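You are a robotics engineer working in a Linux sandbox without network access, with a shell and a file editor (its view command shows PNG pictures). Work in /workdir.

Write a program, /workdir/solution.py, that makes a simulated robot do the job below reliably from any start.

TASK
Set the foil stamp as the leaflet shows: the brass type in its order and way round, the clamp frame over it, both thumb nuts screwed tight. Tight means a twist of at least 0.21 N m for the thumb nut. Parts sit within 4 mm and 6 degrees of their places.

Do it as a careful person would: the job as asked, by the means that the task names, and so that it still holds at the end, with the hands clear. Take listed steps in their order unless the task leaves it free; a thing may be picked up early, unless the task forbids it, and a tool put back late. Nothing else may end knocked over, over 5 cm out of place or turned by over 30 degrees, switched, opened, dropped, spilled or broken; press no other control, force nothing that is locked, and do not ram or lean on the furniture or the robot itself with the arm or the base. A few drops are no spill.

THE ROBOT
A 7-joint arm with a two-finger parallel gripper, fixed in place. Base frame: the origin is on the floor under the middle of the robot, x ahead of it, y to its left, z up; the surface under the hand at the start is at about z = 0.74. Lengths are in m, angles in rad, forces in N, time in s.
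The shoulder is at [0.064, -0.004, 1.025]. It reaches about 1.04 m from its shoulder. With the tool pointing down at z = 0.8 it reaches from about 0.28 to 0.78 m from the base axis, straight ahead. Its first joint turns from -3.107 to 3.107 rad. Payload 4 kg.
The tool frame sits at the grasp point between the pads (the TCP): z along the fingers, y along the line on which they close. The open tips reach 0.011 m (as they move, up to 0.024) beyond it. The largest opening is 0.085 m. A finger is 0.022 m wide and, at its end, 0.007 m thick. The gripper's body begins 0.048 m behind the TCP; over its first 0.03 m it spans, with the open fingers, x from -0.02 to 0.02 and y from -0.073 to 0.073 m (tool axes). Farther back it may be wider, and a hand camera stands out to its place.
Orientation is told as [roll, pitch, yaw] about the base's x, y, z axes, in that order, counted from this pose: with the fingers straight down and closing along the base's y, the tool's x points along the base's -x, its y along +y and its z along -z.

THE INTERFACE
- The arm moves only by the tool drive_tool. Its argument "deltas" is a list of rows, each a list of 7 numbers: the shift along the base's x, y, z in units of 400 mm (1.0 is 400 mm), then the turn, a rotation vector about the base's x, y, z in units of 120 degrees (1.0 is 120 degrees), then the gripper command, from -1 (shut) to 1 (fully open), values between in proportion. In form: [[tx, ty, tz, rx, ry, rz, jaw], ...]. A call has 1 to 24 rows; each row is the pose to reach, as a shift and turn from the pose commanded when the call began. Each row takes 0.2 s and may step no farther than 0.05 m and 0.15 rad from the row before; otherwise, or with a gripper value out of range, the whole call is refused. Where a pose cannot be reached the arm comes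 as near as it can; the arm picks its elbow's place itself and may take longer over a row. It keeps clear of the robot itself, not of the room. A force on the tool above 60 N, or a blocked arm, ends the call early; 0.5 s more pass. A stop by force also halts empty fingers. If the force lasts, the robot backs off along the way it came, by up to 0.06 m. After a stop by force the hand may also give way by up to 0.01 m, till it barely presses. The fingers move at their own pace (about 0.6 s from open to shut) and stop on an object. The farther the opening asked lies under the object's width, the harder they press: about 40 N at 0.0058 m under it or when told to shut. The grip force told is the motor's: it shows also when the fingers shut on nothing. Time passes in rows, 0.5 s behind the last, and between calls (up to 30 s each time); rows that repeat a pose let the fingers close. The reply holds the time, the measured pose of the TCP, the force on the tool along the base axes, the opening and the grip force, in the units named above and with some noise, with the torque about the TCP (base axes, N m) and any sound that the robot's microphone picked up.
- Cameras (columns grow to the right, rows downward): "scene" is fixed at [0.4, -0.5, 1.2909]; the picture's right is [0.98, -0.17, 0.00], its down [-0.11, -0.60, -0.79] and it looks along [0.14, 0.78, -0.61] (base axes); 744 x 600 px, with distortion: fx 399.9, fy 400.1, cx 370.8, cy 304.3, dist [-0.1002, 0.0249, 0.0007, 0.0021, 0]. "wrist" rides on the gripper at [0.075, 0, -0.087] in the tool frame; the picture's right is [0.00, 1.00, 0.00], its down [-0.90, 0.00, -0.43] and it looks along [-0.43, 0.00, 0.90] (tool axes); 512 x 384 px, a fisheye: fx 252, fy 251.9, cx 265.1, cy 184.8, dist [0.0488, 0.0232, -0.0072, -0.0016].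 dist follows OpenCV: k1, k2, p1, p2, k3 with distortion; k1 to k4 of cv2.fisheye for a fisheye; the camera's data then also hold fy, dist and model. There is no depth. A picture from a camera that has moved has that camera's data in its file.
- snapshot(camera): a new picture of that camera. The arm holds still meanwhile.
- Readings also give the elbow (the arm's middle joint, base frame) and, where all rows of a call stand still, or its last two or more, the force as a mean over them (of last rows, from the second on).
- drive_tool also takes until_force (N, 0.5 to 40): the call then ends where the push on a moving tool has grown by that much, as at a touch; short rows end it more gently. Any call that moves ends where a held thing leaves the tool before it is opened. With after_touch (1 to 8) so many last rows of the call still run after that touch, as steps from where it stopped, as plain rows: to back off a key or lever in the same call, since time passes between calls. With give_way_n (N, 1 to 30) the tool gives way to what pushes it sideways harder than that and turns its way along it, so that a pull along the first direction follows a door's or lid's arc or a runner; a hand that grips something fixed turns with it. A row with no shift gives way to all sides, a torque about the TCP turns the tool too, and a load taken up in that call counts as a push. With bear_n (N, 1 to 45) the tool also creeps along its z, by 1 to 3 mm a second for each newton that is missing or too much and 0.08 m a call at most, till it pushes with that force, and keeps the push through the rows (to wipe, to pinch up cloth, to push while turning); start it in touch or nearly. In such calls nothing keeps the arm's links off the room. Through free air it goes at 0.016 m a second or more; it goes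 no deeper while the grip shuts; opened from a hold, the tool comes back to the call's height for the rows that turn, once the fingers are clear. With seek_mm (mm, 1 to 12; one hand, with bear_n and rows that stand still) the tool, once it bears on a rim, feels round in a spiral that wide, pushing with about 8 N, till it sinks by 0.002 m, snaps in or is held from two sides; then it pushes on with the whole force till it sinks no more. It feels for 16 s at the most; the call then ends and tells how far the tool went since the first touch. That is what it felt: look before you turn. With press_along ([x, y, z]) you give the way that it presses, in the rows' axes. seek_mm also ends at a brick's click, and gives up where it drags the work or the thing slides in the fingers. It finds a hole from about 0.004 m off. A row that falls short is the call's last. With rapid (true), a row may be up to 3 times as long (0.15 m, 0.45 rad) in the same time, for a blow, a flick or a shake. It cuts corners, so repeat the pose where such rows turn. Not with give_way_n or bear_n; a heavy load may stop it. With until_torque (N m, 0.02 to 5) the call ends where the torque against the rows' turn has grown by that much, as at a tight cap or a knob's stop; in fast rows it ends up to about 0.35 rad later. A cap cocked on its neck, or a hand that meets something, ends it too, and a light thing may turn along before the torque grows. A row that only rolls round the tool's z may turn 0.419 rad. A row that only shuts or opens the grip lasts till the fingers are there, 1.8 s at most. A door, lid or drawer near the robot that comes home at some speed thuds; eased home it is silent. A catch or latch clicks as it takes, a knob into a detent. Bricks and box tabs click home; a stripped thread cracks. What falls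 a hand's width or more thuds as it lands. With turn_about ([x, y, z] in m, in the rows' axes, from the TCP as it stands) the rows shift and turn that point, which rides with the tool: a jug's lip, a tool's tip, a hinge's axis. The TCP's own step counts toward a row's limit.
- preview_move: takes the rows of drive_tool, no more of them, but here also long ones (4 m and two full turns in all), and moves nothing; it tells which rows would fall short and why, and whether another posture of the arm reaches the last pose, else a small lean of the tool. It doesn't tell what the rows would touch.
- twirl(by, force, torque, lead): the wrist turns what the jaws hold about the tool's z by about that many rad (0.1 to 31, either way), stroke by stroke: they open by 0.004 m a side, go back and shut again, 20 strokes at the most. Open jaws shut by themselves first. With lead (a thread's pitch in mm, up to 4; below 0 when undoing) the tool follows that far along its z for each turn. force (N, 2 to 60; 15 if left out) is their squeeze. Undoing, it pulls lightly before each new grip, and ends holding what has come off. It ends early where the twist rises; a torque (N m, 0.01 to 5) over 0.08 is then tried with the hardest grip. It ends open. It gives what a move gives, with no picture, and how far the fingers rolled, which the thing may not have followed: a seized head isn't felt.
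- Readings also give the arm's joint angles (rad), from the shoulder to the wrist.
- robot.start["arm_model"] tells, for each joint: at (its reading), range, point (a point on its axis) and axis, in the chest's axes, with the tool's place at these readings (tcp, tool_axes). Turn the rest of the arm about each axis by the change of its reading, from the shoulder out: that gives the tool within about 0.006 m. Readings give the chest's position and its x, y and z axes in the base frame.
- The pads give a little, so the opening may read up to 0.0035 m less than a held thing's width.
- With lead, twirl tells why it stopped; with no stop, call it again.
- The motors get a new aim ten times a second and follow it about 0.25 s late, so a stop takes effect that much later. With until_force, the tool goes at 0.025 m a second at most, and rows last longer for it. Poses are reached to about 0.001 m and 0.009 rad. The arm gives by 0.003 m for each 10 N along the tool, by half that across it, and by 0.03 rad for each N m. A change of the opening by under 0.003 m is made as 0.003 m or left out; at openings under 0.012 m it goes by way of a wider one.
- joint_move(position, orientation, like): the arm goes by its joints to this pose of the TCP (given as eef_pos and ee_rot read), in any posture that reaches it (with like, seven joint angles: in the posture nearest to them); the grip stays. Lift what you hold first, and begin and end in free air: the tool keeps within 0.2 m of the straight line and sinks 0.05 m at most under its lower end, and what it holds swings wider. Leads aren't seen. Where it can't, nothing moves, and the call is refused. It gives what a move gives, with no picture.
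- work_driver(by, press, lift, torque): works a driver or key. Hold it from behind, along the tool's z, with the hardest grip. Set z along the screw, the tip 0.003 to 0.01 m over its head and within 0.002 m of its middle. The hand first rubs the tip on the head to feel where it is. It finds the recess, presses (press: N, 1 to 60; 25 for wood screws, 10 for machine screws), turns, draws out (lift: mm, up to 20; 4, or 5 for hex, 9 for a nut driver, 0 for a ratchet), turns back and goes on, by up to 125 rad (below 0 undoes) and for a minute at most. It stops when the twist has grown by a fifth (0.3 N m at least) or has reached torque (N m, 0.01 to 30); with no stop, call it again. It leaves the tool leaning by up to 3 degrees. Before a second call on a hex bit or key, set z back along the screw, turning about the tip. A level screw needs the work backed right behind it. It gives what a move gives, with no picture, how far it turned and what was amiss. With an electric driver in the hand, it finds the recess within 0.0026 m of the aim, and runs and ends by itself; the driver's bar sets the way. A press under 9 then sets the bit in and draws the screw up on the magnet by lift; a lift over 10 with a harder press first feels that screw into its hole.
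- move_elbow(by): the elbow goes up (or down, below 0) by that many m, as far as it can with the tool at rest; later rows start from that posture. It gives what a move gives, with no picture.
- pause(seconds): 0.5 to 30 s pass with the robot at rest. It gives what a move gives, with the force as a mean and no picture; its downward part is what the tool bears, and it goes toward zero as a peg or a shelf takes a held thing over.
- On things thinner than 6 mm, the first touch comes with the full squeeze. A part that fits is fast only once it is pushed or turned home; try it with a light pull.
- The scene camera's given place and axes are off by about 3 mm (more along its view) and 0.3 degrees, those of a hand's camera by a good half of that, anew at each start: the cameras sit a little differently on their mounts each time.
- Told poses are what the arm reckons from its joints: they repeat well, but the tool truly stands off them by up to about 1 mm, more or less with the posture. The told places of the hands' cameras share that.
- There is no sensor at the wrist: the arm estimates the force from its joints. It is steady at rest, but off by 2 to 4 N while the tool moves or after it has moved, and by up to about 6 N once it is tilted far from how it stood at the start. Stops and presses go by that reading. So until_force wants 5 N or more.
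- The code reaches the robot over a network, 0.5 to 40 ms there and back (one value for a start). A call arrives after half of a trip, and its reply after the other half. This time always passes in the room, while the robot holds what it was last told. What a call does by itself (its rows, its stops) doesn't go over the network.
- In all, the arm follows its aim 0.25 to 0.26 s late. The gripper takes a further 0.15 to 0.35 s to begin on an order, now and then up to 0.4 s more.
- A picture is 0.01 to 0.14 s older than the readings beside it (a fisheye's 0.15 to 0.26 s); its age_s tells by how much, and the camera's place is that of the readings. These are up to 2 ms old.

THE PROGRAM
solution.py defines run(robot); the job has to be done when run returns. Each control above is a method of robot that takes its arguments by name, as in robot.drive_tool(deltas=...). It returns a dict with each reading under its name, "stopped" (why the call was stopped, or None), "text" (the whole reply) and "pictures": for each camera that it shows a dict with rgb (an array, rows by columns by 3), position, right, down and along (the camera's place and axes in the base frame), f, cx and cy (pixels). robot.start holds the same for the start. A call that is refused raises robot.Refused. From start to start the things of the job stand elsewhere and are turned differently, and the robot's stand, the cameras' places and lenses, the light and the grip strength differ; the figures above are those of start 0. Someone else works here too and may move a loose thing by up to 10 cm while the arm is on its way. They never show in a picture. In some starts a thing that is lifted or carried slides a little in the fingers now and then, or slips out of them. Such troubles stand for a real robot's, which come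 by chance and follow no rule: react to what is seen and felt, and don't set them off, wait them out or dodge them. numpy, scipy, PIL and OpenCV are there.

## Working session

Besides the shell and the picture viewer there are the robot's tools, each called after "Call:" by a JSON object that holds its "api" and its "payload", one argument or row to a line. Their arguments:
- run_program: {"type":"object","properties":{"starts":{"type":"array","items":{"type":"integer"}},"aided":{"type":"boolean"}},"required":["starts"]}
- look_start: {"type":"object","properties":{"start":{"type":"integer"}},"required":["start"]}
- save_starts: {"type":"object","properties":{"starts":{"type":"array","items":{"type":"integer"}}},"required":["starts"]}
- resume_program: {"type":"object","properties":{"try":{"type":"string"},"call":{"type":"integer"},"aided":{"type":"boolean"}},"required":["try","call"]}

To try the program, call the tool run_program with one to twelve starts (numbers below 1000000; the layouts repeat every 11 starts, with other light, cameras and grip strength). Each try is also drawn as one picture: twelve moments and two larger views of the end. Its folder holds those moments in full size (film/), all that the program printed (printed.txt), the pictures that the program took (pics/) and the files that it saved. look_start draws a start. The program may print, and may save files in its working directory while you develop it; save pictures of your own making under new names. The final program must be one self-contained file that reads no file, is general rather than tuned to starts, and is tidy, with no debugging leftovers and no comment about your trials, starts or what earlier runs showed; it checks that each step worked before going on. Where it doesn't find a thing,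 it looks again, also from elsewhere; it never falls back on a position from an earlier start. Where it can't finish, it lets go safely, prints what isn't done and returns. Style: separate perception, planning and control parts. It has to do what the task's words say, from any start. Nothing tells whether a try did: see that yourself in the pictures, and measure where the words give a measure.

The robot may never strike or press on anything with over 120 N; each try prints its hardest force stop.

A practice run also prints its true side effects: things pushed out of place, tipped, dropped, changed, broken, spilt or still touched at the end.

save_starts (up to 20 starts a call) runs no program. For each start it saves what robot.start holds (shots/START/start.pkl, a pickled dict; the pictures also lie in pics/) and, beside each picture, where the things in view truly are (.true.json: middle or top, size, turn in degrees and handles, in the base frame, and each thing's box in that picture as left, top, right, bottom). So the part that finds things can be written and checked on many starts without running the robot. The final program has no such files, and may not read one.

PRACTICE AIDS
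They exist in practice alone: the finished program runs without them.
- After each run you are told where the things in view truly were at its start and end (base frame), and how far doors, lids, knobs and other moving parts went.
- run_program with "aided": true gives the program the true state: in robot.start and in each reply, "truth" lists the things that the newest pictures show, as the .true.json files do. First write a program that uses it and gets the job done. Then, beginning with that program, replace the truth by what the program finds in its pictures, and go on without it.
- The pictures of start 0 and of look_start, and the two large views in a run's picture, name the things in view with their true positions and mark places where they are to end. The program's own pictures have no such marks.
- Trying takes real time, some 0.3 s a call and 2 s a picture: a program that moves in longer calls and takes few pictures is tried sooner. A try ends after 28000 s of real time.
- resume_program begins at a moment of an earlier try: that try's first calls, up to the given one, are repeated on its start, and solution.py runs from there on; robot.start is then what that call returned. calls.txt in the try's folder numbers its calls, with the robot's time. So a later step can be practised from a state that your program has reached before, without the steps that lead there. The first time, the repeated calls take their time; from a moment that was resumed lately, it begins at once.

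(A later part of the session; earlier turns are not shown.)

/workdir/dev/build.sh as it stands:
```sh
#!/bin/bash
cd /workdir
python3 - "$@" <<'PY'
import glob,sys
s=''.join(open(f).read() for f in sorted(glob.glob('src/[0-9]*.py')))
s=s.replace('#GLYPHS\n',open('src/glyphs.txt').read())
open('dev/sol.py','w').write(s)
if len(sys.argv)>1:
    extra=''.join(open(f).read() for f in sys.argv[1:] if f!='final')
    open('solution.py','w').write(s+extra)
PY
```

```bash
cd /workdir && cat src/70_control.py src/80_job.py
```

```text
# ======================================================================================================
# Control
# ======================================================================================================

class Mishap(Exception):
    """A step did not go as planned."""


class Arm:
    """Moves of the arm and the gripper. Every move starts from the measured pose."""

    def __init__(self, robot):
        self.robot, self.reading = robot, robot.start
        self.kinematics, self.camera = Kinematics(robot.start), HandCamera()
        self.opening = MAX_OPENING
        self.camera.picture(robot.start["pictures"]["wrist"], self.pose, self.gap)

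    @property
    def pose(self):
        return Pose(self.reading["eef_pos"], Rotation.from_euler("xyz", self.reading["ee_rot"]).as_matrix() @ TOOL_DOWN)

    @property
    def gap(self):
        return self.reading["finger_gap"]

    @property
    def joints(self):
        return self.reading["joint angles"]

    def call(self, control, **arguments):
        try:
            return getattr(self.robot, control)(**arguments)
        except self.robot.Refused as refusal:
            raise Mishap(f"{control} was refused: {refusal}") from refusal

    def picture(self):
        """A picture lags behind the readings, so the arm comes to rest first."""
        self.reading = self.call("pause", seconds=0.5)
        return self.camera.picture(self.call("snapshot", camera="wrist")["pictures"]["wrist"], self.pose, self.gap)

    def drive(self, path, **options):
        """Run through the poses, a row each. Tells whether it went on to the end without a stop."""
        origin, jaw = self.pose, 2 * min(self.opening / MAX_OPENING, 1) - 1
        for first in range(0, len(path), 16):
            part = path[first:first + 16]
            rows = [[*(pose.p - origin.p) / 0.4, *turn_vector(pose.R @ origin.R.T) / np.radians(120), jaw] for pose in part]
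            self.reading = self.call("drive_tool", deltas=np.array(rows).tolist(), **options)
            if self.reading["stopped"]:
                return False
            origin = part[-1]
            if norm(self.pose.p - origin.p) > 0.015:
                break
        return True

    def line(self, target, stride=0.02, **options):
        return self.drive(straight(self.pose, target, stride), **options)

    def shift(self, shift, stride=0.02, **options):
        return self.line(self.pose.shifted(shift), stride, **options)

    def set_opening(self, opening):
        self.opening = opening
        self.drive([self.pose])

    def is_at(self, target):
        step = self.pose.step_to(target)
        return norm(step[:3]) < 0.004 and norm(step[3:]) < 0.04

    def rise(self, height=TRAVEL_Z):
        self.shift(Z * max(height - self.pose.p[2], 0))

    def unfold(self, target):
        """By the joints to a pose high above the table, into the posture with the elbow up."""
        self.rise(target.p[2] - 0.04)
        angles = Rotation.from_matrix(target.R @ TOOL_DOWN).as_euler("xyz")
        self.reading = self.call("joint_move", position=target.p.tolist(), orientation=angles.tolist(),
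                                 like=self.kinematics.posture(target).tolist())

    def travel(self, target, stride=0.04):
        """Up to a safe height, across, and down to the target."""
        for again in (False, True):
            if again:
                self.unfold(self.kinematics.home(target.p))
            start = self.pose
            height = max(start.p[2], target.p[2], TRAVEL_Z)
            above_start, above_target = (pose.shifted(Z * (height - pose.p[2])) for pose in (start, target))
            across = self.kinematics.swing(above_start, self.joints, above_target, stride)
            if not self.drive(straight(start, above_start, 0.03) + across + straight(above_target, target, 0.03)):
                raise Mishap(f"the arm was stopped on its way ({self.reading['stopped']})")
            if abs(self.joints[2]) > 0.6:
                self.reading = self.call("move_elbow", by=0.1)
            if self.is_at(target):
                return
        raise Mishap("the arm does not reach a pose")

    def settle(self, target, back, tolerance=0.0003):
        """Close in on a pose, each time from the same side, so that the joints' friction acts alike."""
        for _ in range(4):
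            if not self.drive([target.shifted(back)] * 2 + [target.shifted(back / 2), target, target]):
                raise Mishap(f"the arm was stopped while lining up ({self.reading['stopped']})")
            step = target.step_to(self.pose)
            if norm(step[:2]) < tolerance and abs(step[5]) < 0.003:
                break

    def lower(self, target, force=6):
        """Down to a pose and a little beyond, until it touches. Tells how far above the pose it came to rest."""
        if self.pose.p[2] < target.p[2] + 0.009 or self.line(target.shifted(Z * 0.007), until_force=force):
            self.line(target.shifted(-Z * 0.004), 0.002, until_force=force)
        return self.pose.p[2] - target.p[2]

    def twirl(self, angle, torque, squeeze=60):
        """Turn a nut clockwise with the fingers. Tells how far they rolled and whether the twist was reached."""
        self.reading = self.call("twirl", by=angle, force=squeeze, torque=torque, lead=1000 * THREAD_PITCH)
        self.opening = self.gap
        return self.reading["fingers rolled"], "twist" in (self.reading["stopped"] or "")


# ======================================================================================================
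# The job
# ======================================================================================================

MOST_MISHAPS = 16
TRIAL_OFFSETS = [Z * 0] + [0.0013 * heading(TAU * i / 8) for i in (4, 0, 2, 6, 1, 5, 3, 7)]


class Job:
    """Always does the next thing that is missing, so that after a mishap it can look again and carry on."""

    def __init__(self, robot):
        self.arm = Arm(robot)
        self.scene = Scene()
        self.planner = Planner(self.arm.kinematics, self.arm.camera, self.scene)
        self.surveys = itertools.cycle(SURVEYS)
        self.held = None
        self.open_studs = [STUD_X, -STUD_X]

    def missing(self):
        """What is still to do, in order, as pairs of a description and the step that does it."""
        steps = [] if self.scene.holder.sure else [("the holder is not found", self.find_holder)]
        steps += [(f"type {letter} is not set", partial(self.set_type, letter)) for letter in self.scene.unset_letters]
        steps += [] if self.scene.has("frame") else [("the clamp frame is not on", self.set_frame)]
        return steps + [("a thumb nut is not tight", partial(self.set_nut, stud)) for stud in self.open_studs]

    def run(self):
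        mishaps = 0
        while self.missing() and mishaps < MOST_MISHAPS:
            try:
                self.free_hand()
                self.missing()[0][1]()
            except Mishap as mishap:
                mishaps += 1
                print(f"Trouble: {mishap}.")
        for last_step in (self.free_hand, self.free_hand, partial(self.arm.rise, 0.95)):
            with suppress(Mishap):
                last_step()
        for description, _ in self.missing():
            print(f"Not done: {description}.")
        if not self.missing():
            print("The stamp is set and both thumb nuts are tight.")

    # ---- Looking -------------------------------------------------------------------------------------

    def pictures_from(self, tools):
        pictures = []
        for tool in tools:
            self.arm.travel(tool)
            pictures.append(self.arm.picture())
        return pictures

    def look_at(self, point, distance=0.15, skew=0.0):
        return self.pictures_from(self.planner.views(point, distance, skew, self.arm.joints))

    def survey(self):
        """Pictures of the whole table, each time from other places."""
        tools = next(self.surveys)
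        self.arm.opening = MAX_OPENING
        self.arm.unfold(tools[0])
        return self.pictures_from(tools)

    def find_holder(self):
        """Find mat and holder, calibrate the camera on them, and note what lies about."""
        overview = self.survey()
        if not self.scene.find_fixtures(overview):
            raise Mishap("the mat or the holder is not to be seen")
        close = self.pictures_from(self.planner.holder_views())
        if not self.scene.calibrate(self.arm.camera, close):
            raise Mishap("the holder does not look as expected")
        self.scene.find_frame(overview + close)
        self.scene.update(overview + close)

    def search(self):
        self.scene.loose.clear()
        pictures = self.survey()
        self.scene.find_frame(pictures)
        self.scene.update(pictures)

    def examine(self, thing):
        """Take close pictures of a loose part, and fit it and its neighbours to them."""
        self.arm.opening = MAX_OPENING
        self.scene.inspect(thing, self.look_at(thing.centre, 0.2 if thing.name == "frame" else 0.15,
                                               0.4 * np.sin(2 * thing.looks)))

    # ---- Taking up and putting down ------------------------------------------------------------------

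    def clear_holder(self):
        """Take off what lies loose on the holder."""
        for _ in range(24):
            thing = self.scene.in_the_way()
            if thing is None:
                return
            self.restage(thing)
        raise Mishap("a part lies in the way on the holder")

    def fetch(self, name):
        """Take up a part, held so that it can go straight to its place."""
        for _ in range(16):
            self.clear_holder()
            thing = self.scene.likeliest(name)
            if thing is None:
                self.search()
            elif not thing.sure:
                self.examine(thing)
            else:
                grasp = self.planner.direct_grasp(thing) if thing.name == name else None
                if grasp is None:
                    self.restage(thing)
                elif self.pick(thing, grasp):
                    return
        raise Mishap(f"the part '{name}' was not found or not taken up")

    def pick(self, thing, grasp):
        """Check from just above that the part still lies there, grip it and lift it."""
        arm = self.arm
        arm.opening = grasp.opening
        arm.travel(back_off(thing.pose @ grasp.hold, HOVER))
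        if not self.scene.confirm(thing, arm.picture()) or not self.planner.merit(grasp, thing.pose, thing):
            return False
        tool = thing.pose @ grasp.hold
        arm.line(back_off(tool, 0.028))
        arm.line(tool, until_force=8)
        thing.sure, thing.looks = False, 0
        if norm(arm.pose.p - tool.p) > 0.0025:
            arm.line(back_off(tool, HOVER))
            raise Mishap("the fingers touched something on their way to a part")
        arm.set_opening(0)
        if abs(arm.gap - grasp.width) > 0.003:
            arm.set_opening(grasp.opening)
            arm.line(back_off(tool, HOVER))
            raise Mishap("the fingers did not close on the part as expected")
        self.scene.loose.remove(thing)
        self.held = grasp.taken(thing, tool.local(arm.pose.p))
        self.look_in_hand()
        arm.shift(Z * 0.012, 0.006)
        self.check_grip()
        return True

    def check_grip(self):
        if abs(self.arm.gap - self.held.width) > 0.004:
            raise Mishap("the part has left the fingers")

    def look_in_hand(self):
        """Update how the part sits in the fingers. Returns the picture and the part as it is now."""
        self.check_grip()
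        picture = self.arm.picture()
        part = self.held.update(picture)
        if part is None:
            raise Mishap("the part does not show in the fingers as expected")
        return picture, part

    def drop_claim(self, pose):
        """Count the held part as loose again, at this pose, until a picture tells more."""
        thing, self.held = self.held.thing, None
        thing.pose = pose
        self.scene.loose.append(thing)
        return thing

    def let_go(self, play=0.008):
        opening = self.held.width + play
        thing = self.drop_claim(self.arm.pose @ self.held.hold.inverse())
        self.arm.set_opening(opening)
        self.arm.line(back_off(self.arm.pose, 0.032), 0.012)
        return thing

    def put_down(self, rest):
        self.arm.travel((rest @ self.held.hold).shifted(Z * 0.02), 0.03)
        with suppress(Mishap):
            self.look_in_hand()
        self.check_grip()
        self.arm.lower(rest @ self.held.hold)
        self.let_go(PLAY)

    def restage(self, thing):
        """Move a part to a free place on the mat, upright if possible, or move a neighbour that is in the way."""
        for one in [thing] + self.scene.neighbours(thing):
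            if not one.sure:
                return self.examine(one)
            plan = self.planner.restaging(one)
            if plan is not None:
                grasp, rest = plan
                return self.put_down(rest) if self.pick(one, grasp) else None
        thing.sure = False
        raise Mishap("there is no safe way to grip a part")

    def free_hand(self):
        """After a mishap: put down what is still held, or note where it was lost."""
        if self.held is None:
            return
        self.arm.set_opening(0)
        if abs(self.arm.gap - self.held.width) < 0.008:
            self.held.width = self.arm.gap
            self.put_down(self.planner.spare_place(self.held, self.arm.pose.p))
        else:
            self.drop_claim(resting(self.held.thing.shape, self.held.thing.pose.R, self.arm.pose.p, MAT_Z))
            self.arm.rise()

    # ---- Fitting the parts ---------------------------------------------------------------------------

    def tool_for(self, place):
        """The tool's pose when the held part is at a place on the holder."""
        return self.scene.holder.pose @ place @ self.held.hold

    def sight_holder(self):
        """One picture tells how the part sits in the fingers and where the holder is."""
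        picture, part = self.look_in_hand()
        if not self.scene.track_holder([picture], [part]):
            raise Mishap("the holder is not where it was")

    def line_up(self, place, height):
        self.arm.settle(self.tool_for(place).shifted(Z * height), self.scene.holder.pose.R @ (-0.004, 0, 0.006))

    def sink(self, place, height, tolerance):
        """Lower the held part from this height into its place. If it lands on a rim, lift it and try close by."""
        for offset in TRIAL_OFFSETS:
            spot = place @ Pose(offset)
            self.line_up(spot, height)
            if self.arm.lower(self.tool_for(spot)) > tolerance:
                # It also stops short if it has slid down in the fingers.
                self.look_in_hand()
            self.check_grip()
            short = self.arm.pose.p[2] - self.tool_for(spot).p[2]
            if short <= tolerance:
                return
            self.arm.shift(Z * max(height - short, 0.003), 0.006)
        self.arm.rise()
        raise Mishap(f"the part '{self.held.thing.name}' does not go into its place")

    def set_type(self, letter):
        arm, scene = self.arm, self.scene
        self.fetch(letter)
        entry, place = self.planner.entry(letter), type_place(letter)
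        arm.travel(self.tool_for(entry).shifted(Z * 0.028), 0.03)
        for height in (0.026, 0.007):
            self.sight_holder()
            if not self.planner.can_place(self.tool_for(entry), self.held):
                raise Mishap("the type has slid too far in the fingers")
            if height > 0.02:
                self.line_up(entry, height)
                if not arm.line(self.tool_for(entry).shifted(Z * 0.008), 0.004, until_force=6):
                    raise Mishap("the type touched something above the holder")
        self.sink(entry, 0.007, 0.0025)
        if letter != WORD[-1]:
            arm.shift(Z * 0.0015)
            arm.shift(scene.holder.pose.R @ (place.p - entry.p + 0.0015 * X), 0.001, until_force=5)
        thing = self.let_go()
        scene.add_fitted(thing, place)
        self.verify([arm.picture()], scene.fitted[-1:])

    def set_frame(self):
        arm, scene = self.arm, self.scene
        self.clear_holder()
        self.verify(self.pictures_from(self.planner.row_views()), scene.fitted)
        self.fetch("frame")
        place = self.planner.frame_place(self.held)
        arm.travel(self.tool_for(place.shifted((0, -0.055, 0.026))), 0.02)
        self.sight_holder()
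        arm.travel(self.tool_for(place).shifted(Z * 0.026), 0.02)
        self.look_in_hand()
        self.sink(self.planner.frame_place(self.held), 0.021, 0.004)
        scene.add_fitted(self.let_go(), flat_pose(Z * HOLDER_SIZE[2], place.yaw))
        self.verify(self.pictures_from(self.planner.row_views()), scene.fitted[-1:])

    def set_nut(self, stud):
        arm, scene = self.arm, self.scene
        if scene.nut_on(stud) is None:
            self.fetch("nut")
            place = self.planner.nut_place(stud, self.held)
            arm.travel(self.tool_for(place).shifted(Z * 0.022), 0.03)
            self.sight_holder()
            self.sink(place, 0.008, 0.002)
            scene.add_fitted(self.drop_claim(scene.holder.pose @ place), place)
        else:
            arm.opening = 2 * NUT_RADIUS + 0.014
            grip = self.planner.nut_grip(stud)
            arm.travel(grip.shifted(Z * HOVER))
            arm.line(grip, 0.008, until_force=8)
        reached = self.screw_down(stud)
        arm.rise()
        pictures = self.look_at(scene.holder.pose((stud, 0, STUD_TOP)))
        self.verify(pictures, [])
        if not scene.measure_nut(stud, pictures) or not reached:
            self.open_studs.reverse()
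            raise Mishap("the thumb nut is not down tight")
        self.open_studs.remove(stud)

    def screw_down(self, stud):
        """Run the nut down, nip it up with the hardest grip, and tell whether it then stands the twist asked for."""
        arm, nut = self.arm, self.scene.nut_on(stud)
        for _ in range(6):
            rolled, stopped = arm.twirl(13.5 if nut.pose.p[2] > NUT_SEAT else 4, 1.1 * TIGHT_TWIST, squeeze=25)
            nut.pose = Pose((stud, 0, max(NUT_SEAT, nut.pose.p[2] - rolled / TAU * THREAD_PITCH)))
            arm.line(self.planner.nut_regrip(stud, arm.pose), 0.008, until_force=8)
            if stopped or nut.pose.p[2] == NUT_SEAT:
                arm.twirl(1, 2 * TIGHT_TWIST)
                rolled, stopped = arm.twirl(1, 1.1 * TIGHT_TWIST)
                if stopped and rolled < 0.4:
                    return True
        return False

    def verify(self, pictures, parts):
        """Check that fitted parts sit in their places. If one does not, it and all fitted after it count as loose."""
        scene = self.scene
        if not scene.track_holder(pictures):
            raise Mishap("the holder is not where it was")
        for part in parts:
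            if not scene.measure_fitted(part, pictures):
                if not scene.measure_fitted(part, self.look_at(scene.holder.pose(part.centre), 0.17)):
                    scene.take_back(scene.fitted[scene.fitted.index(part):])
                    raise Mishap(f"the part '{part.name}' does not sit in its place")


def run(robot):
    Job(robot).run()
```

```bash
cd /workdir && dev/build.sh final && cp -r src /tmp/src_c1 && cp solution.py /tmp/solution_c1.py && wc solution.py && tail -20 solution.py
```

```text
 1904 10943 93182 solution.py
                arm.twirl(1, 2 * TIGHT_TWIST)
                rolled, stopped = arm.twirl(1, 1.1 * TIGHT_TWIST)
                if stopped and rolled < 0.4:
                    return True
        return False

    def verify(self, pictures, parts):
        """Check that fitted parts sit in their places. If one does not, it and all fitted after it count as loose."""
        scene = self.scene
        if not scene.track_holder(pictures):
            raise Mishap("the holder is not where it was")
        for part in parts:
            if not scene.measure_fitted(part, pictures):
                if not scene.measure_fitted(part, self.look_at(scene.holder.pose(part.centre), 0.17)):
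                    scene.take_back(scene.fitted[scene.fitted.index(part):])
                    raise Mishap(f"the part '{part.name}' does not sit in its place")


def run(robot):
    Job(robot).run()
```

Call:
{"api": "run_program", "payload": {
  "starts": [1000,1001,1002,1003,1004,1005,1006,1007,1008,1009,1010],
  "aided": false
}}

```text
start 1000: the program ran to its end; ended at 1052 s after 472 calls; force stops 0; side effects: none; picture: runs/023_start1000/film.png
truly, at the start (base frame, m): brass heart type middle [0.752, 0.117, 0.76], turned -4.0 degrees; brass y type middle [0.689, 0.32, 0.76], turned 126.0 degrees; brass r type middle [0.634, -0.227, 0.76], turned 162.0 degrees; brass e type middle [0.545, 0.168, 0.76], turned -84.0 degrees; brass k type middle [0.769, -0.283, 0.76], turned -157.0 degrees; brass a type middle [0.771, 0.062, 0.76], turned 170.0 degrees; brass b type middle [0.751, 0.242, 0.76], turned -111.0 degrees; clamp frame middle [0.587, 0.0, 0.758], turned -90.0 degrees; thumb nut middle [0.563, -0.284, 0.754], turned 140.0 degrees; thumb nut middle [0.497, -0.171, 0.746], turned -30.0 degrees
truly, at the end (base frame, m): brass heart type middle [0.692, 0.065, 0.768], turned -90.0 degrees; brass y type middle [0.692, 0.039, 0.768], turned -90.0 degrees; brass r type middle [0.693, 0.016, 0.768], turned -90.0 degrees; brass e type middle [0.693, -0.003, 0.768], turned -90.0 degrees; brass k type middle [0.693, -0.024, 0.768], turned -90.0 degrees; brass a type middle [0.693, -0.048, 0.768], turned -90.0 degrees; brass b type middle [0.693, -0.07, 0.768], turned -90.0 degrees; clamp frame middle [0.693, -0.001, 0.764], turned -90.0 degrees; thumb nut middle [0.693, 0.12, 0.772], turned 87.0 degrees; thumb nut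 middle [0.693, -0.12, 0.772], turned 39.0 degrees; type holder middle [0.693, 0.0, 0.763], turned -90.0 degrees; type work board middle [0.672, 0.0, 0.748], turned -90.0 degrees; foil stamp leaflet middle [0.94, 0.002, 0.873], turned -90.0 degrees
The stamp is set and both thumb nuts are tight.

start 1001: the program ran to its end; ended at 1086 s after 493 calls; force stops 0; side effects: none; picture: runs/023_start1001/film.png
truly, at the start (base frame, m): brass heart type middle [0.732, 0.223, 0.76], turned 112.0 degrees; brass y type middle [0.698, 0.332, 0.76], turned 139.0 degrees; brass r type middle [0.675, -0.265, 0.756], turned -169.0 degrees; brass e type middle [0.49, 0.326, 0.76], turned -152.0 degrees; brass k type middle [0.733, -0.236, 0.76], turned 148.0 degrees; brass a type middle [0.745, 0.157, 0.76], turned -6.0 degrees; brass b type middle [0.587, 0.478, 0.752], turned -92.0 degrees; clamp frame middle [0.537, 0.1, 0.758], turned -90.0 degrees; thumb nut middle [0.547, -0.245, 0.754], turned -69.0 degrees; thumb nut middle [0.335, -0.108, 0.746], turned 108.0 degrees; type work board middle [0.622, 0.1, 0.748], turned -90.0 degrees; type holder middle [0.642, 0.1, 0.763], turned -90.0 degrees
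truly, at the end (base frame, m): brass heart type middle [0.642, 0.166, 0.768], turned -90.0 degrees; brass y type middle [0.641, 0.139, 0.768], turned -90.0 degrees; brass r type middle [0.642, 0.117, 0.768], turned -90.0 degrees; brass e type middle [0.641, 0.097, 0.768], turned -90.0 degrees; brass k type middle [0.642, 0.077, 0.768], turned -90.0 degrees; brass a type middle [0.642, 0.053, 0.768], turned -90.0 degrees; brass b type middle [0.642, 0.03, 0.768], turned -90.0 degrees; clamp frame middle [0.642, 0.101, 0.764], turned -90.0 degrees; thumb nut middle [0.642, -0.02, 0.772], turned -92.0 degrees; thumb nut middle [0.642, 0.22, 0.772], turned -5.0 degrees; type holder middle [0.642, 0.1, 0.763], turned -90.0 degrees; type work board middle [0.622, 0.1, 0.748], turned -90.0 degrees; foil stamp leaflet middle [0.898, 0.107, 0.873], turned -91.0 degrees
The stamp is set and both thumb nuts are tight.

start 1002: the program ran to its end; ended at 1035 s after 464 calls; force stops 0; side effects: none; picture: runs/023_start1002/film.png
truly, at the start (base frame, m): brass heart type middle [0.752, 0.139, 0.76], turned -81.0 degrees; brass y type middle [0.699, 0.388, 0.76], turned -142.0 degrees; brass r type middle [0.755, -0.178, 0.76], turned -55.0 degrees; brass e type middle [0.556, 0.42, 0.76], turned 126.0 degrees; brass k type middle [0.585, -0.235, 0.76], turned -44.0 degrees; brass a type middle [0.743, 0.052, 0.76], turned 13.0 degrees; brass b type middle [0.607, 0.432, 0.76], turned 123.0 degrees; clamp frame middle [0.537, 0.1, 0.758], turned -90.0 degrees; thumb nut middle [0.395, -0.084, 0.746], turned 82.0 degrees; thumb nut middle [0.495, -0.09, 0.754], turned -46.0 degrees; type holder middle [0.642, 0.1, 0.763], turned -90.0 degrees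; type work board middle [0.622, 0.1, 0.748], turned -90.0 degrees; foil stamp leaflet middle [0.899, 0.097, 0.873], turned -90.0 degrees
truly, at the end (base frame, m): brass heart type middle [0.642, 0.167, 0.768], turned -90.0 degrees; brass y type middle [0.642, 0.139, 0.768], turned -90.0 degrees; brass r type middle [0.641, 0.117, 0.768], turned -90.0 degrees; brass e type middle [0.642, 0.097, 0.768], turned -90.0 degrees; brass k type middle [0.642, 0.077, 0.768], turned -90.0 degrees; brass a type middle [0.642, 0.053, 0.768], turned -90.0 degrees; brass b type middle [0.642, 0.031, 0.768], turned -90.0 degrees; clamp frame middle [0.643, 0.1, 0.764], turned -90.0 degrees; thumb nut middle [0.642, 0.221, 0.772], turned 1.0 degrees; thumb nut middle [0.642, -0.019, 0.772], turned 55.0 degrees; type holder middle [0.642, 0.101, 0.763], turned -90.0 degrees; type work board middle [0.622, 0.1, 0.748], turned -90.0 degrees; foil stamp leaflet middle [0.899, 0.097, 0.873], turned -90.0 degrees
The stamp is set and both thumb nuts are tight.

start 1003: the program ran to its end; ended at 1074 s after 481 calls; force stops 0; side effects: none; picture: runs/023_start1003/film.png
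truly, at the start (base frame, m): brass heart type middle [0.728, 0.075, 0.76], turned 6.0 degrees; brass y type middle [0.584, 0.283, 0.76], turned -20.0 degrees; brass r type middle [0.696, -0.235, 0.76], turned -117.0 degrees; brass e type middle [0.549, 0.347, 0.76], turned -170.0 degrees; brass k type middle [0.574, -0.238, 0.76], turned -99.0 degrees; brass a type middle [0.589, -0.112, 0.76], turned 148.0 degrees; brass b type middle [0.713, 0.413, 0.76], turned 166.0 degrees; clamp frame middle [0.537, 0.1, 0.758], turned -90.0 degrees; thumb nut middle [0.343, -0.035, 0.746], turned -93.0 degrees; thumb nut middle [0.422, -0.141, 0.746], turned -139.0 degrees
truly, at the end (base frame, m): brass heart type middle [0.642, 0.164, 0.768], turned -90.0 degrees; brass y type middle [0.642, 0.139, 0.768], turned -90.0 degrees; brass r type middle [0.642, 0.116, 0.768], turned -90.0 degrees; brass e type middle [0.642, 0.097, 0.768], turned -90.0 degrees; brass k type middle [0.642, 0.076, 0.768], turned -90.0 degrees; brass a type middle [0.642, 0.052, 0.768], turned -90.0 degrees; brass b type middle [0.642, 0.03, 0.768], turned -90.0 degrees; clamp frame middle [0.642, 0.101, 0.764], turned -90.0 degrees; thumb nut middle [0.643, 0.22, 0.772], turned 67.0 degrees; thumb nut middle [0.642, -0.02, 0.772], turned -157.0 degrees; type holder middle [0.642, 0.1, 0.763], turned -90.0 degrees; type work board middle [0.622, 0.1, 0.748], turned -90.0 degrees; foil stamp leaflet middle [0.889, 0.094, 0.873], turned -91.0 degrees
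Trouble: the arm was stopped on its way (stopped in row 6: the held thing left the tool; the commanded pose is now the measured one).
The stamp is set and both thumb nuts are tight.

start 1004: the program ran to its end; ended at 1080 s after 490 calls; force stops 0; side effects: none; picture: runs/023_start1004/film.png
truly, at the start (base frame, m): brass heart type middle [0.734, 0.222, 0.76], turned 178.0 degrees; brass y type middle [0.755, 0.335, 0.76], turned -18.0 degrees; brass r type middle [0.677, -0.224, 0.76], turned 94.0 degrees; brass e type middle [0.423, 0.271, 0.752], turned -104.0 degrees; brass k type middle [0.675, -0.171, 0.76], turned 24.0 degrees; brass a type middle [0.748, -0.039, 0.76], turned -13.0 degrees; brass b type middle [0.629, 0.431, 0.76], turned -179.0 degrees; clamp frame middle [0.537, 0.1, 0.758], turned -90.0 degrees; thumb nut middle [0.511, -0.075, 0.754], turned 170.0 degrees; thumb nut middle [0.468, -0.199, 0.752], turned -41.0 degrees
truly, at the end (base frame, m): brass heart type middle [0.643, 0.167, 0.768], turned -90.0 degrees; brass y type middle [0.642, 0.14, 0.768], turned -90.0 degrees; brass r type middle [0.643, 0.117, 0.768], turned -90.0 degrees; brass e type middle [0.642, 0.098, 0.768], turned -90.0 degrees; brass k type middle [0.642, 0.077, 0.768], turned -90.0 degrees; brass a type middle [0.643, 0.053, 0.768], turned -90.0 degrees; brass b type middle [0.642, 0.031, 0.768], turned -90.0 degrees; clamp frame middle [0.642, 0.101, 0.764], turned -90.0 degrees; thumb nut middle [0.642, -0.019, 0.772], turned 150.0 degrees; thumb nut middle [0.642, 0.221, 0.772], turned 58.0 degrees; type holder middle [0.642, 0.101, 0.763], turned -90.0 degrees; type work board middle [0.622, 0.1, 0.748], turned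 -90.0 degrees; foil stamp leaflet middle [0.89, 0.05, 0.873], turned -90.0 degrees
The stamp is set and both thumb nuts are tight.

start 1005: the program ran to its end; ended at 1105 s after 500 calls; force stops 0; side effects: none; picture: runs/023_start1005/film.png
truly, at the start (base frame, m): brass heart type middle [0.735, 0.199, 0.76], turned 162.0 degrees; brass y type middle [0.598, 0.368, 0.76], turned 91.0 degrees; brass r type middle [0.621, -0.264, 0.76], turned 170.0 degrees; brass e type middle [0.552, 0.413, 0.756], turned -141.0 degrees; brass k type middle [0.581, -0.187, 0.76], turned 107.0 degrees; brass a type middle [0.746, -0.095, 0.76], turned -121.0 degrees; brass b type middle [0.714, 0.342, 0.76], turned -148.0 degrees; clamp frame middle [0.537, 0.05, 0.758], turned -90.0 degrees; thumb nut middle [0.554, -0.284, 0.754], turned 2.0 degrees; thumb nut middle [0.386, -0.165, 0.746], turned 73.0 degrees; type work board middle [0.622, 0.05, 0.748], turned -90.0 degrees; type holder middle [0.642, 0.05, 0.763], turned -90.0 degrees
truly, at the end (base frame, m): brass heart type middle [0.642, 0.115, 0.768], turned -90.0 degrees; brass y type middle [0.643, 0.088, 0.768], turned -90.0 degrees; brass r type middle [0.641, 0.066, 0.768], turned -90.0 degrees; brass e type middle [0.641, 0.046, 0.768], turned -90.0 degrees; brass k type middle [0.642, 0.026, 0.768], turned -90.0 degrees; brass a type middle [0.642, 0.002, 0.768], turned -90.0 degrees; brass b type middle [0.641, -0.021, 0.768], turned -90.0 degrees; clamp frame middle [0.642, 0.05, 0.764], turned -90.0 degrees; thumb nut middle [0.641, -0.071, 0.772], turned -141.0 degrees; thumb nut middle [0.642, 0.169, 0.772], turned -11.0 degrees; type holder middle [0.642, 0.049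, 0.763], turned -90.0 degrees; type work board middle [0.622, 0.05, 0.748], turned -90.0 degrees; foil stamp leaflet middle [0.899, 0.022, 0.873], turned -90.0 degrees
The stamp is set and both thumb nuts are tight.

start 1006: the program ran to its end; ended at 1257 s after 604 calls; force stops 0; side effects: none; picture: runs/023_start1006/film.png
truly, at the start (base frame, m): brass heart type middle [0.597, 0.089, 0.76], turned -149.0 degrees; brass y type middle [0.626, 0.228, 0.76], turned 14.0 degrees; brass r type middle [0.612, -0.359, 0.76], turned -18.0 degrees; brass e type middle [0.55, 0.283, 0.752], turned -125.0 degrees; brass k type middle [0.736, -0.367, 0.76], turned -7.0 degrees; brass a type middle [0.727, -0.07, 0.76], turned 163.0 degrees; brass b type middle [0.719, 0.277, 0.75], turned 86.0 degrees; clamp frame middle [0.537, -0.1, 0.758], turned -90.0 degrees; thumb nut middle [0.543, -0.492, 0.746], turned 123.0 degrees; thumb nut middle [0.507, -0.44, 0.754], turned -16.0 degrees
truly, at the end (base frame, m): brass heart type middle [0.642, -0.034, 0.768], turned -90.0 degrees; brass y type middle [0.642, -0.061, 0.768], turned -90.0 degrees; brass r type middle [0.642, -0.084, 0.768], turned -90.0 degrees; brass e type middle [0.642, -0.103, 0.768], turned -90.0 degrees; brass k type middle [0.641, -0.124, 0.768], turned -90.0 degrees; brass a type middle [0.641, -0.148, 0.768], turned -90.0 degrees; brass b type middle [0.642, -0.17, 0.768], turned -90.0 degrees; clamp frame middle [0.642, -0.099, 0.764], turned -90.0 degrees; thumb nut middle [0.642, 0.02, 0.772], turned -84.0 degrees; thumb nut middle [0.641, -0.22, 0.772], turned -160.0 degrees; type holder middle [0.642, -0.1, 0.763], turned -90.0 degrees; type work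 board middle [0.622, -0.1, 0.748], turned -90.0 degrees; foil stamp leaflet middle [0.888, -0.076, 0.873], turned -90.0 degrees
Trouble: the arm was stopped on its way (stopped in row 16: the held thing left the tool; the commanded pose is now the measured one).
The stamp is set and both thumb nuts are tight.

start 1007: the program ran to its end; ended at 1084 s after 488 calls; force stops 0; side effects: none; picture: runs/023_start1007/film.png
truly, at the start (base frame, m): brass heart type middle [0.739, 0.231, 0.76], turned 101.0 degrees; brass y type middle [0.741, 0.366, 0.76], turned -9.0 degrees; brass r type middle [0.746, -0.192, 0.76], turned 162.0 degrees; brass e type middle [0.602, 0.34, 0.76], turned -90.0 degrees; brass k type middle [0.788, -0.245, 0.76], turned -159.0 degrees; brass a type middle [0.699, -0.126, 0.76], turned 180.0 degrees; brass b type middle [0.629, 0.378, 0.76], turned 71.0 degrees; clamp frame middle [0.587, 0.05, 0.758], turned -90.0 degrees; thumb nut middle [0.62, -0.335, 0.746], turned -79.0 degrees; thumb nut middle [0.537, -0.18, 0.754], turned -135.0 degrees; type work board middle [0.672, 0.05, 0.748], turned -90.0 degrees; type holder middle [0.692, 0.05, 0.763], turned -90.0 degrees
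truly, at the end (base frame, m): brass heart type middle [0.693, 0.115, 0.768], turned -90.0 degrees; brass y type middle [0.693, 0.088, 0.768], turned -90.0 degrees; brass r type middle [0.693, 0.066, 0.768], turned -90.0 degrees; brass e type middle [0.693, 0.046, 0.768], turned -90.0 degrees; brass k type middle [0.692, 0.026, 0.768], turned -90.0 degrees; brass a type middle [0.692, 0.002, 0.768], turned -90.0 degrees; brass b type middle [0.692, -0.02, 0.768], turned -90.0 degrees; clamp frame middle [0.692, 0.051, 0.764], turned -90.0 degrees; thumb nut middle [0.692, 0.17, 0.772], turned -167.0 degrees; thumb nut middle [0.692, -0.07, 0.772], turned -41.0 degrees; type holder middle [0.692, 0.05, 0.763], turned -90.0 degrees; type work board middle [0.672, 0.05, 0.748], turned -90.0 degrees; foil stamp leaflet middle [0.941, 0.113, 0.873], turned -92.0 degrees
The stamp is set and both thumb nuts are tight.

start 1008: the program ran to its end; ended at 1102 s after 529 calls; force stops 0; side effects: none; picture: runs/023_start1008/film.png
truly, at the start (base frame, m): brass heart type middle [0.72, 0.289, 0.76], turned -172.0 degrees; brass y type middle [0.638, 0.407, 0.76], turned 33.0 degrees; brass r type middle [0.613, -0.182, 0.76], turned 104.0 degrees; brass e type middle [0.515, 0.283, 0.76], turned 41.0 degrees; brass k type middle [0.656, -0.279, 0.752], turned -136.0 degrees; brass a type middle [0.755, -0.079, 0.76], turned -23.0 degrees; brass b type middle [0.624, 0.331, 0.76], turned -69.0 degrees; clamp frame middle [0.537, 0.1, 0.758], turned -90.0 degrees; thumb nut middle [0.549, -0.069, 0.754], turned 150.0 degrees; thumb nut middle [0.482, -0.203, 0.754], turned 89.0 degrees; type work board middle [0.622, 0.1, 0.748], turned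 -90.0 degrees; type holder middle [0.642, 0.1, 0.763], turned -90.0 degrees
truly, at the end (base frame, m): brass heart type middle [0.642, 0.164, 0.768], turned -90.0 degrees; brass y type middle [0.642, 0.138, 0.768], turned -90.0 degrees; brass r type middle [0.642, 0.116, 0.768], turned -90.0 degrees; brass e type middle [0.642, 0.096, 0.768], turned -90.0 degrees; brass k type middle [0.642, 0.076, 0.768], turned -90.0 degrees; brass a type middle [0.642, 0.052, 0.768], turned -90.0 degrees; brass b type middle [0.641, 0.03, 0.768], turned -90.0 degrees; clamp frame middle [0.642, 0.101, 0.764], turned -90.0 degrees; thumb nut middle [0.642, 0.22, 0.772], turned 160.0 degrees; thumb nut middle [0.641, -0.02, 0.772], turned -80.0 degrees; type holder middle [0.642, 0.1, 0.763], turned -90.0 degrees; type work board middle [0.622, 0.1, 0.748], turned -90.0 degrees; foil stamp leaflet middle [0.899, 0.078, 0.873], turned -90.0 degrees
Trouble: the arm was stopped on its way (stopped in row 4: the held thing left the tool; the commanded pose is now the measured one).
Trouble: the arm was stopped on its way (stopped in row 4: the held thing left the tool; the commanded pose is now the measured one).
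The stamp is set and both thumb nuts are tight.

start 1009: the program ran to its end; ended at 1019 s after 614 calls; force stops 0; side effects: none; picture: runs/023_start1009/film.png
truly, at the start (base frame, m): brass heart type middle [0.708, 0.058, 0.76], turned 147.0 degrees; brass y type middle [0.676, 0.383, 0.752], turned 125.0 degrees; brass r type middle [0.58, -0.222, 0.76], turned -40.0 degrees; brass e type middle [0.488, 0.207, 0.76], turned -174.0 degrees; brass k type middle [0.704, -0.237, 0.76], turned 89.0 degrees; brass a type middle [0.735, -0.017, 0.76], turned 145.0 degrees; brass b type middle [0.602, 0.334, 0.76], turned 106.0 degrees; clamp frame middle [0.537, 0.0, 0.758], turned -90.0 degrees; thumb nut middle [0.474, -0.374, 0.746], turned -28.0 degrees; thumb nut middle [0.361, -0.273, 0.746], turned -57.0 degrees
truly, at the end (base frame, m): brass heart type middle [0.659, 0.066, 0.768], turned -89.0 degrees; brass y type middle [0.659, 0.039, 0.768], turned -90.0 degrees; brass r type middle [0.659, 0.017, 0.768], turned -90.0 degrees; brass e type middle [0.66, -0.003, 0.768], turned -90.0 degrees; brass k type middle [0.66, -0.023, 0.768], turned -90.0 degrees; brass a type middle [0.66, -0.047, 0.768], turned -90.0 degrees; brass b type middle [0.66, -0.07, 0.768], turned -90.0 degrees; clamp frame middle [0.661, 0.0, 0.773], turned -90.0 degrees; thumb nut middle [0.474, -0.374, 0.746], turned -28.0 degrees; thumb nut middle [0.361, -0.273, 0.746], turned -57.0 degrees; type holder middle [0.659, 0.0, 0.763], turned -90.0 degrees; type work board middle [0.622, 0.0, 0.748], turned -90.0 degrees; foil stamp leaflet middle [0.891, -0.01, 0.873], turned -88.0 degrees
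Trouble: the arm was stopped on its way (stopped in row 4: the held thing left the tool; the commanded pose is now the measured one).
Trouble: the arm was stopped while lining up (stopped in row 5: the held thing left the tool; the commanded pose is now the measured one).
Trouble: the fingers touched something on their way to a part.
Trouble: the fingers touched something on their way to a part.
Trouble: the fingers touched something on their way to a part.
Trouble: the fingers touched something on their way to a part.
Trouble: the fingers touched something on their way to a part.
Trouble: the fingers touched something on their way to a part.
Trouble: the fingers touched something on their way to a part.
Trouble: the fingers touched something on their way to a part.
Trouble: the fingers touched something on their way to a part.
Trouble: the fingers touched something on their way to a part.
Trouble: the fingers touched something on their way to a part.
Trouble: the fingers touched something on their way to a part.
Trouble: the fingers touched something on their way to a part.
Trouble: the fingers touched something on their way to a part.
Not done: the clamp frame is not on.
Not done: a thumb nut is not tight.
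Not done: a thumb nut is not tight.

start 1010: the program ran to its end; ended at 1194 s after 568 calls; force stops 0; side effects: none; picture: runs/023_start1010/film.png
truly, at the start (base frame, m): brass heart type middle [0.783, 0.195, 0.76], turned 65.0 degrees; brass y type middle [0.648, 0.444, 0.752], turned 122.0 degrees; brass r type middle [0.704, -0.188, 0.76], turned -86.0 degrees; brass e type middle [0.494, 0.27, 0.749], turned 166.0 degrees; brass k type middle [0.67, -0.277, 0.76], turned -45.0 degrees; brass a type middle [0.778, 0.083, 0.76], turned 71.0 degrees; brass b type middle [0.688, 0.278, 0.76], turned 99.0 degrees; clamp frame middle [0.587, 0.05, 0.758], turned -90.0 degrees; thumb nut middle [0.45, -0.04, 0.746], turned 61.0 degrees; thumb nut middle [0.523, -0.119, 0.754], turned 140.0 degrees
truly, at the end (base frame, m): brass heart type middle [0.692, 0.115, 0.768], turned -90.0 degrees; brass y type middle [0.692, 0.088, 0.768], turned -90.0 degrees; brass r type middle [0.692, 0.066, 0.768], turned -90.0 degrees; brass e type middle [0.691, 0.046, 0.768], turned -90.0 degrees; brass k type middle [0.692, 0.026, 0.768], turned -90.0 degrees; brass a type middle [0.692, 0.002, 0.768], turned -90.0 degrees; brass b type middle [0.692, -0.021, 0.768], turned -90.0 degrees; clamp frame middle [0.692, 0.05, 0.764], turned -90.0 degrees; thumb nut middle [0.691, -0.07, 0.772], turned 128.0 degrees; thumb nut middle [0.692, 0.17, 0.772], turned 24.0 degrees; type holder middle [0.692, 0.05, 0.763], turned -90.0 degrees; type work board middle [0.672, 0.05, 0.748], turned -90.0 degrees; foil stamp leaflet middle [0.939, 0.05, 0.873], turned -90.0 degrees
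Trouble: the arm was stopped on its way (stopped in row 4: the held thing left the tool; the commanded pose is now the measured one).
Trouble: the arm was stopped on its way (stopped in row 16: the held thing left the tool; the commanded pose is now the measured one).
The stamp is set and both thumb nuts are tight.
```

View /workdir/runs/023_start1009/film.png

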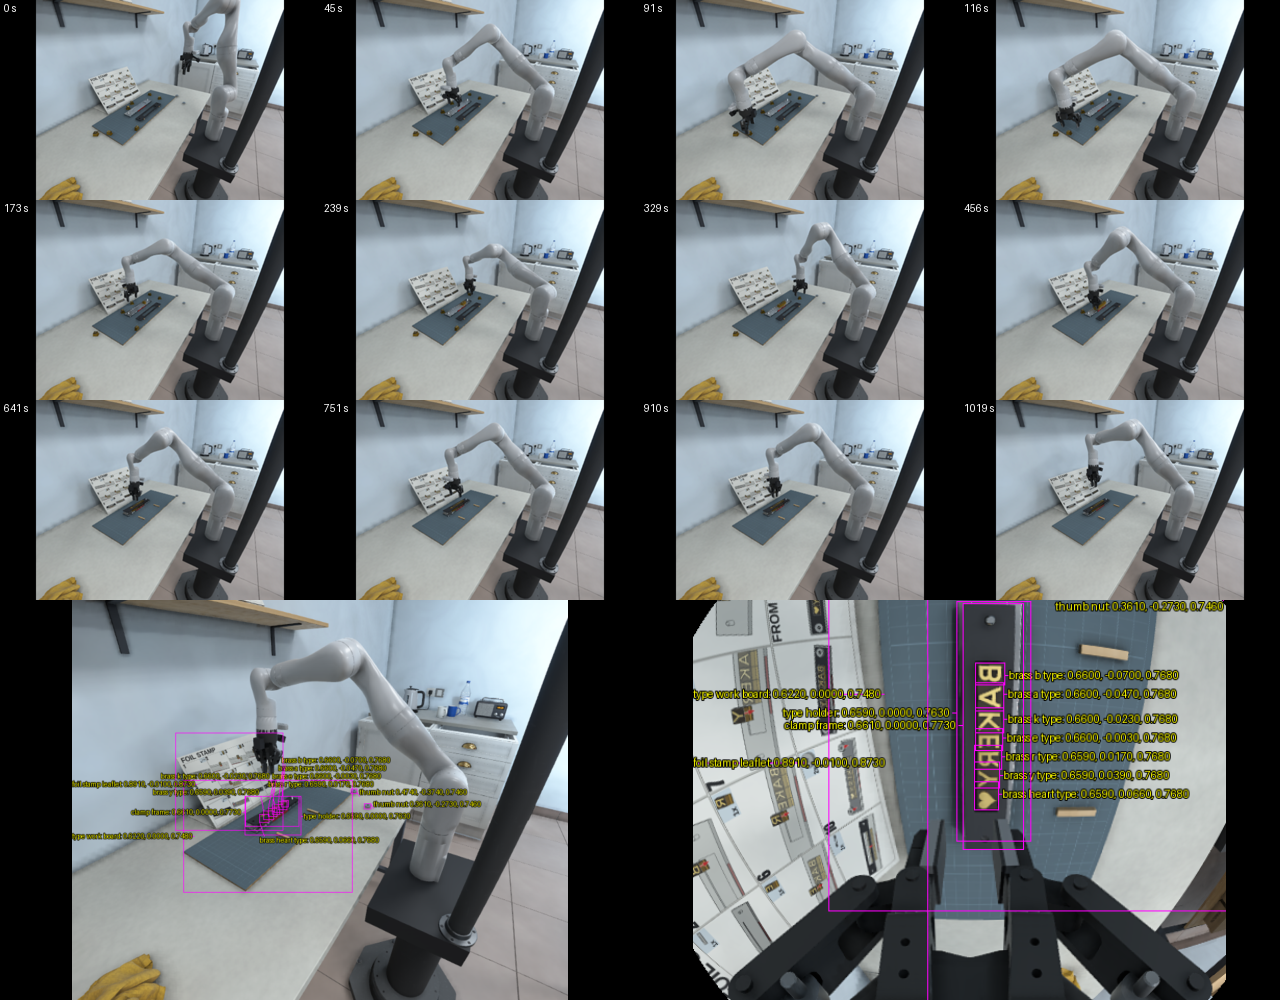

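```bash
cd /workdir && ls runs/023_start1009 runs/023_start1009/pics | head -40; ls runs/023_start1009/pics | wc -l; cat runs/023_start1009/printed.txt | head -30; sed -n 330,460p runs/023_start1009/calls.txt | cut -c1-200
```

```text
runs/023_start1009:
calls.txt
film
film.png
pics
printed.txt
solution.py

runs/023_start1009/pics:
000_scene.json
000_scene.png
000_wrist.json
000_wrist.png
006_wrist.json
006_wrist.png
010_wrist.json
010_wrist.png
016_wrist.json
016_wrist.png
020_wrist.json
020_wrist.png
023_wrist.json
023_wrist.png
030_wrist.json
030_wrist.png
033_wrist.json
033_wrist.png
038_wrist.json
038_wrist.png
044_wrist.json
044_wrist.png
048_wrist.json
048_wrist.png
052_wrist.json
052_wrist.png
057_wrist.json
057_wrist.png
061_wrist.json
061_wrist.png
065_wrist.json
284
Trouble: the arm was stopped on its way (stopped in row 4: the held thing left the tool; the commanded pose is now the measured one).
Trouble: the arm was stopped while lining up (stopped in row 5: the held thing left the tool; the commanded pose is now the measured one).
Trouble: the fingers touched something on their way to a part.
Trouble: the fingers touched something on their way to a part.
Trouble: the fingers touched something on their way to a part.
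Trouble: the fingers touched something on their way to a part.
Trouble: the fingers touched something on their way to a part.
Trouble: the fingers touched something on their way to a part.
Trouble: the fingers touched something on their way to a part.
Trouble: the fingers touched something on their way to a part.
Trouble: the fingers touched something on their way to a part.
Trouble: the fingers touched something on their way to a part.
Trouble: the fingers touched something on their way to a part.
Trouble: the fingers touched something on their way to a part.
Trouble: the fingers touched something on their way to a part.
Trouble: the fingers touched something on their way to a part.
Not done: the clamp frame is not on.
Not done: a thumb nut is not tight.
Not done: a thumb nut is not tight.
330 467.1 s pause
331 467.2 s snapshot
332 470.9 s drive_tool
333 471.9 s pause
334 471.9 s snapshot
335 476.2 s drive_tool
336 477.8 s drive_tool
337 478.8 s pause
338 478.9 s snapshot
339 479.6 s drive_tool
340 481.3 s drive_tool
341 482.6 s drive_tool
342 483.6 s pause
343 483.7 s snapshot
344 484.8 s drive_tool
345 488.6 s drive_tool
346 490.3 s drive_tool
347 491.4 s pause
348 491.4 s snapshot
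349 493.0 s drive_tool
350 494.6 s drive_tool
351 496.1 s drive_tool
352 497.1 s pause
353 497.2 s snapshot
354 498.8 s drive_tool
355 500.3 s drive_tool
356 501.8 s drive_tool
357 503.4 s drive_tool
358 505.3 s drive_tool
359 506.4 s drive_tool
360 507.5 s drive_tool
361 508.6 s pause
362 508.6 s snapshot
363 512.4 s drive_tool
364 515.3 s drive_tool
365 516.4 s pause
366 516.4 s snapshot
367 520.1 s drive_tool
368 523.1 s drive_tool
369 524.1 s pause
370 524.1 s snapshot
371 529.0 s drive_tool
372 531.9 s drive_tool
373 532.9 s pause
374 533.0 s snapshot
375 533.7 s drive_tool
376 535.4 s drive_tool
377 537.2 s drive_tool
378 538.3 s pause
379 538.3 s snapshot
380 539.3 s drive_tool
381 541.2 s drive_tool
382 542.2 s pause
383 542.2 s snapshot
384 543.8 s drive_tool
385 544.9 s pause
386 544.9 s snapshot
387 547.1 s drive_tool
388 547.8 s drive_tool
389 548.7 s drive_tool
390 549.9 s drive_tool
391 550.9 s pause
392 551.0 s snapshot
393 554.5 s drive_tool
394 555.5 s pause
395 555.6 s snapshot
396 559.1 s drive_tool
397 560.2 s pause
398 560.2 s snapshot
399 576.2 s drive_tool
400 579.2 s drive_tool
401 580.2 s pause
402 580.2 s snapshot
403 581.0 s drive_tool
404 582.7 s drive_tool
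405 583.6 s drive_tool
406 585.5 s drive_tool
407 586.5 s pause
408 586.5 s snapshot
409 590.1 s drive_tool
410 591.1 s pause
411 591.2 s snapshot
412 594.7 s drive_tool
413 595.8 s pause
414 595.8 s snapshot
415 607.4 s drive_tool
416 610.5 s drive_tool
417 611.5 s pause
418 611.6 s snapshot
419 612.3 s drive_tool
420 613.9 s drive_tool
421 614.9 s drive_tool
422 616.7 s drive_tool
423 617.7 s pause
424 617.8 s snapshot
425 621.3 s drive_tool
426 622.4 s pause
427 622.4 s snapshot
428 625.9 s drive_tool
429 627.0 s pause
430 627.0 s snapshot
431 637.8 s drive_tool
432 641.1 s drive_tool
433 642.1 s pause
434 642.1 s snapshot
435 642.9 s drive_tool
436 644.5 s drive_tool
437 645.5 s drive_tool
438 647.3 s drive_tool
439 648.3 s pause
440 648.4 s snapshot
441 651.9 s drive_tool
442 653.0 s pause
443 653.0 s snapshot
444 656.5 s drive_tool
445 657.6 s pause
446 657.6 s snapshot
447 669.1 s drive_tool
448 672.4 s drive_tool
449 673.4 s pause
450 673.5 s snapshot
451 674.4 s drive_tool
452 676.1 s drive_tool
453 677.0 s drive_tool
454 678.4 s drive_tool
455 679.4 s pause
456 679.4 s snapshot
457 683.0 s drive_tool
458 684.0 s pause
459 684.0 s snapshot
460 687.6 s drive_tool
```

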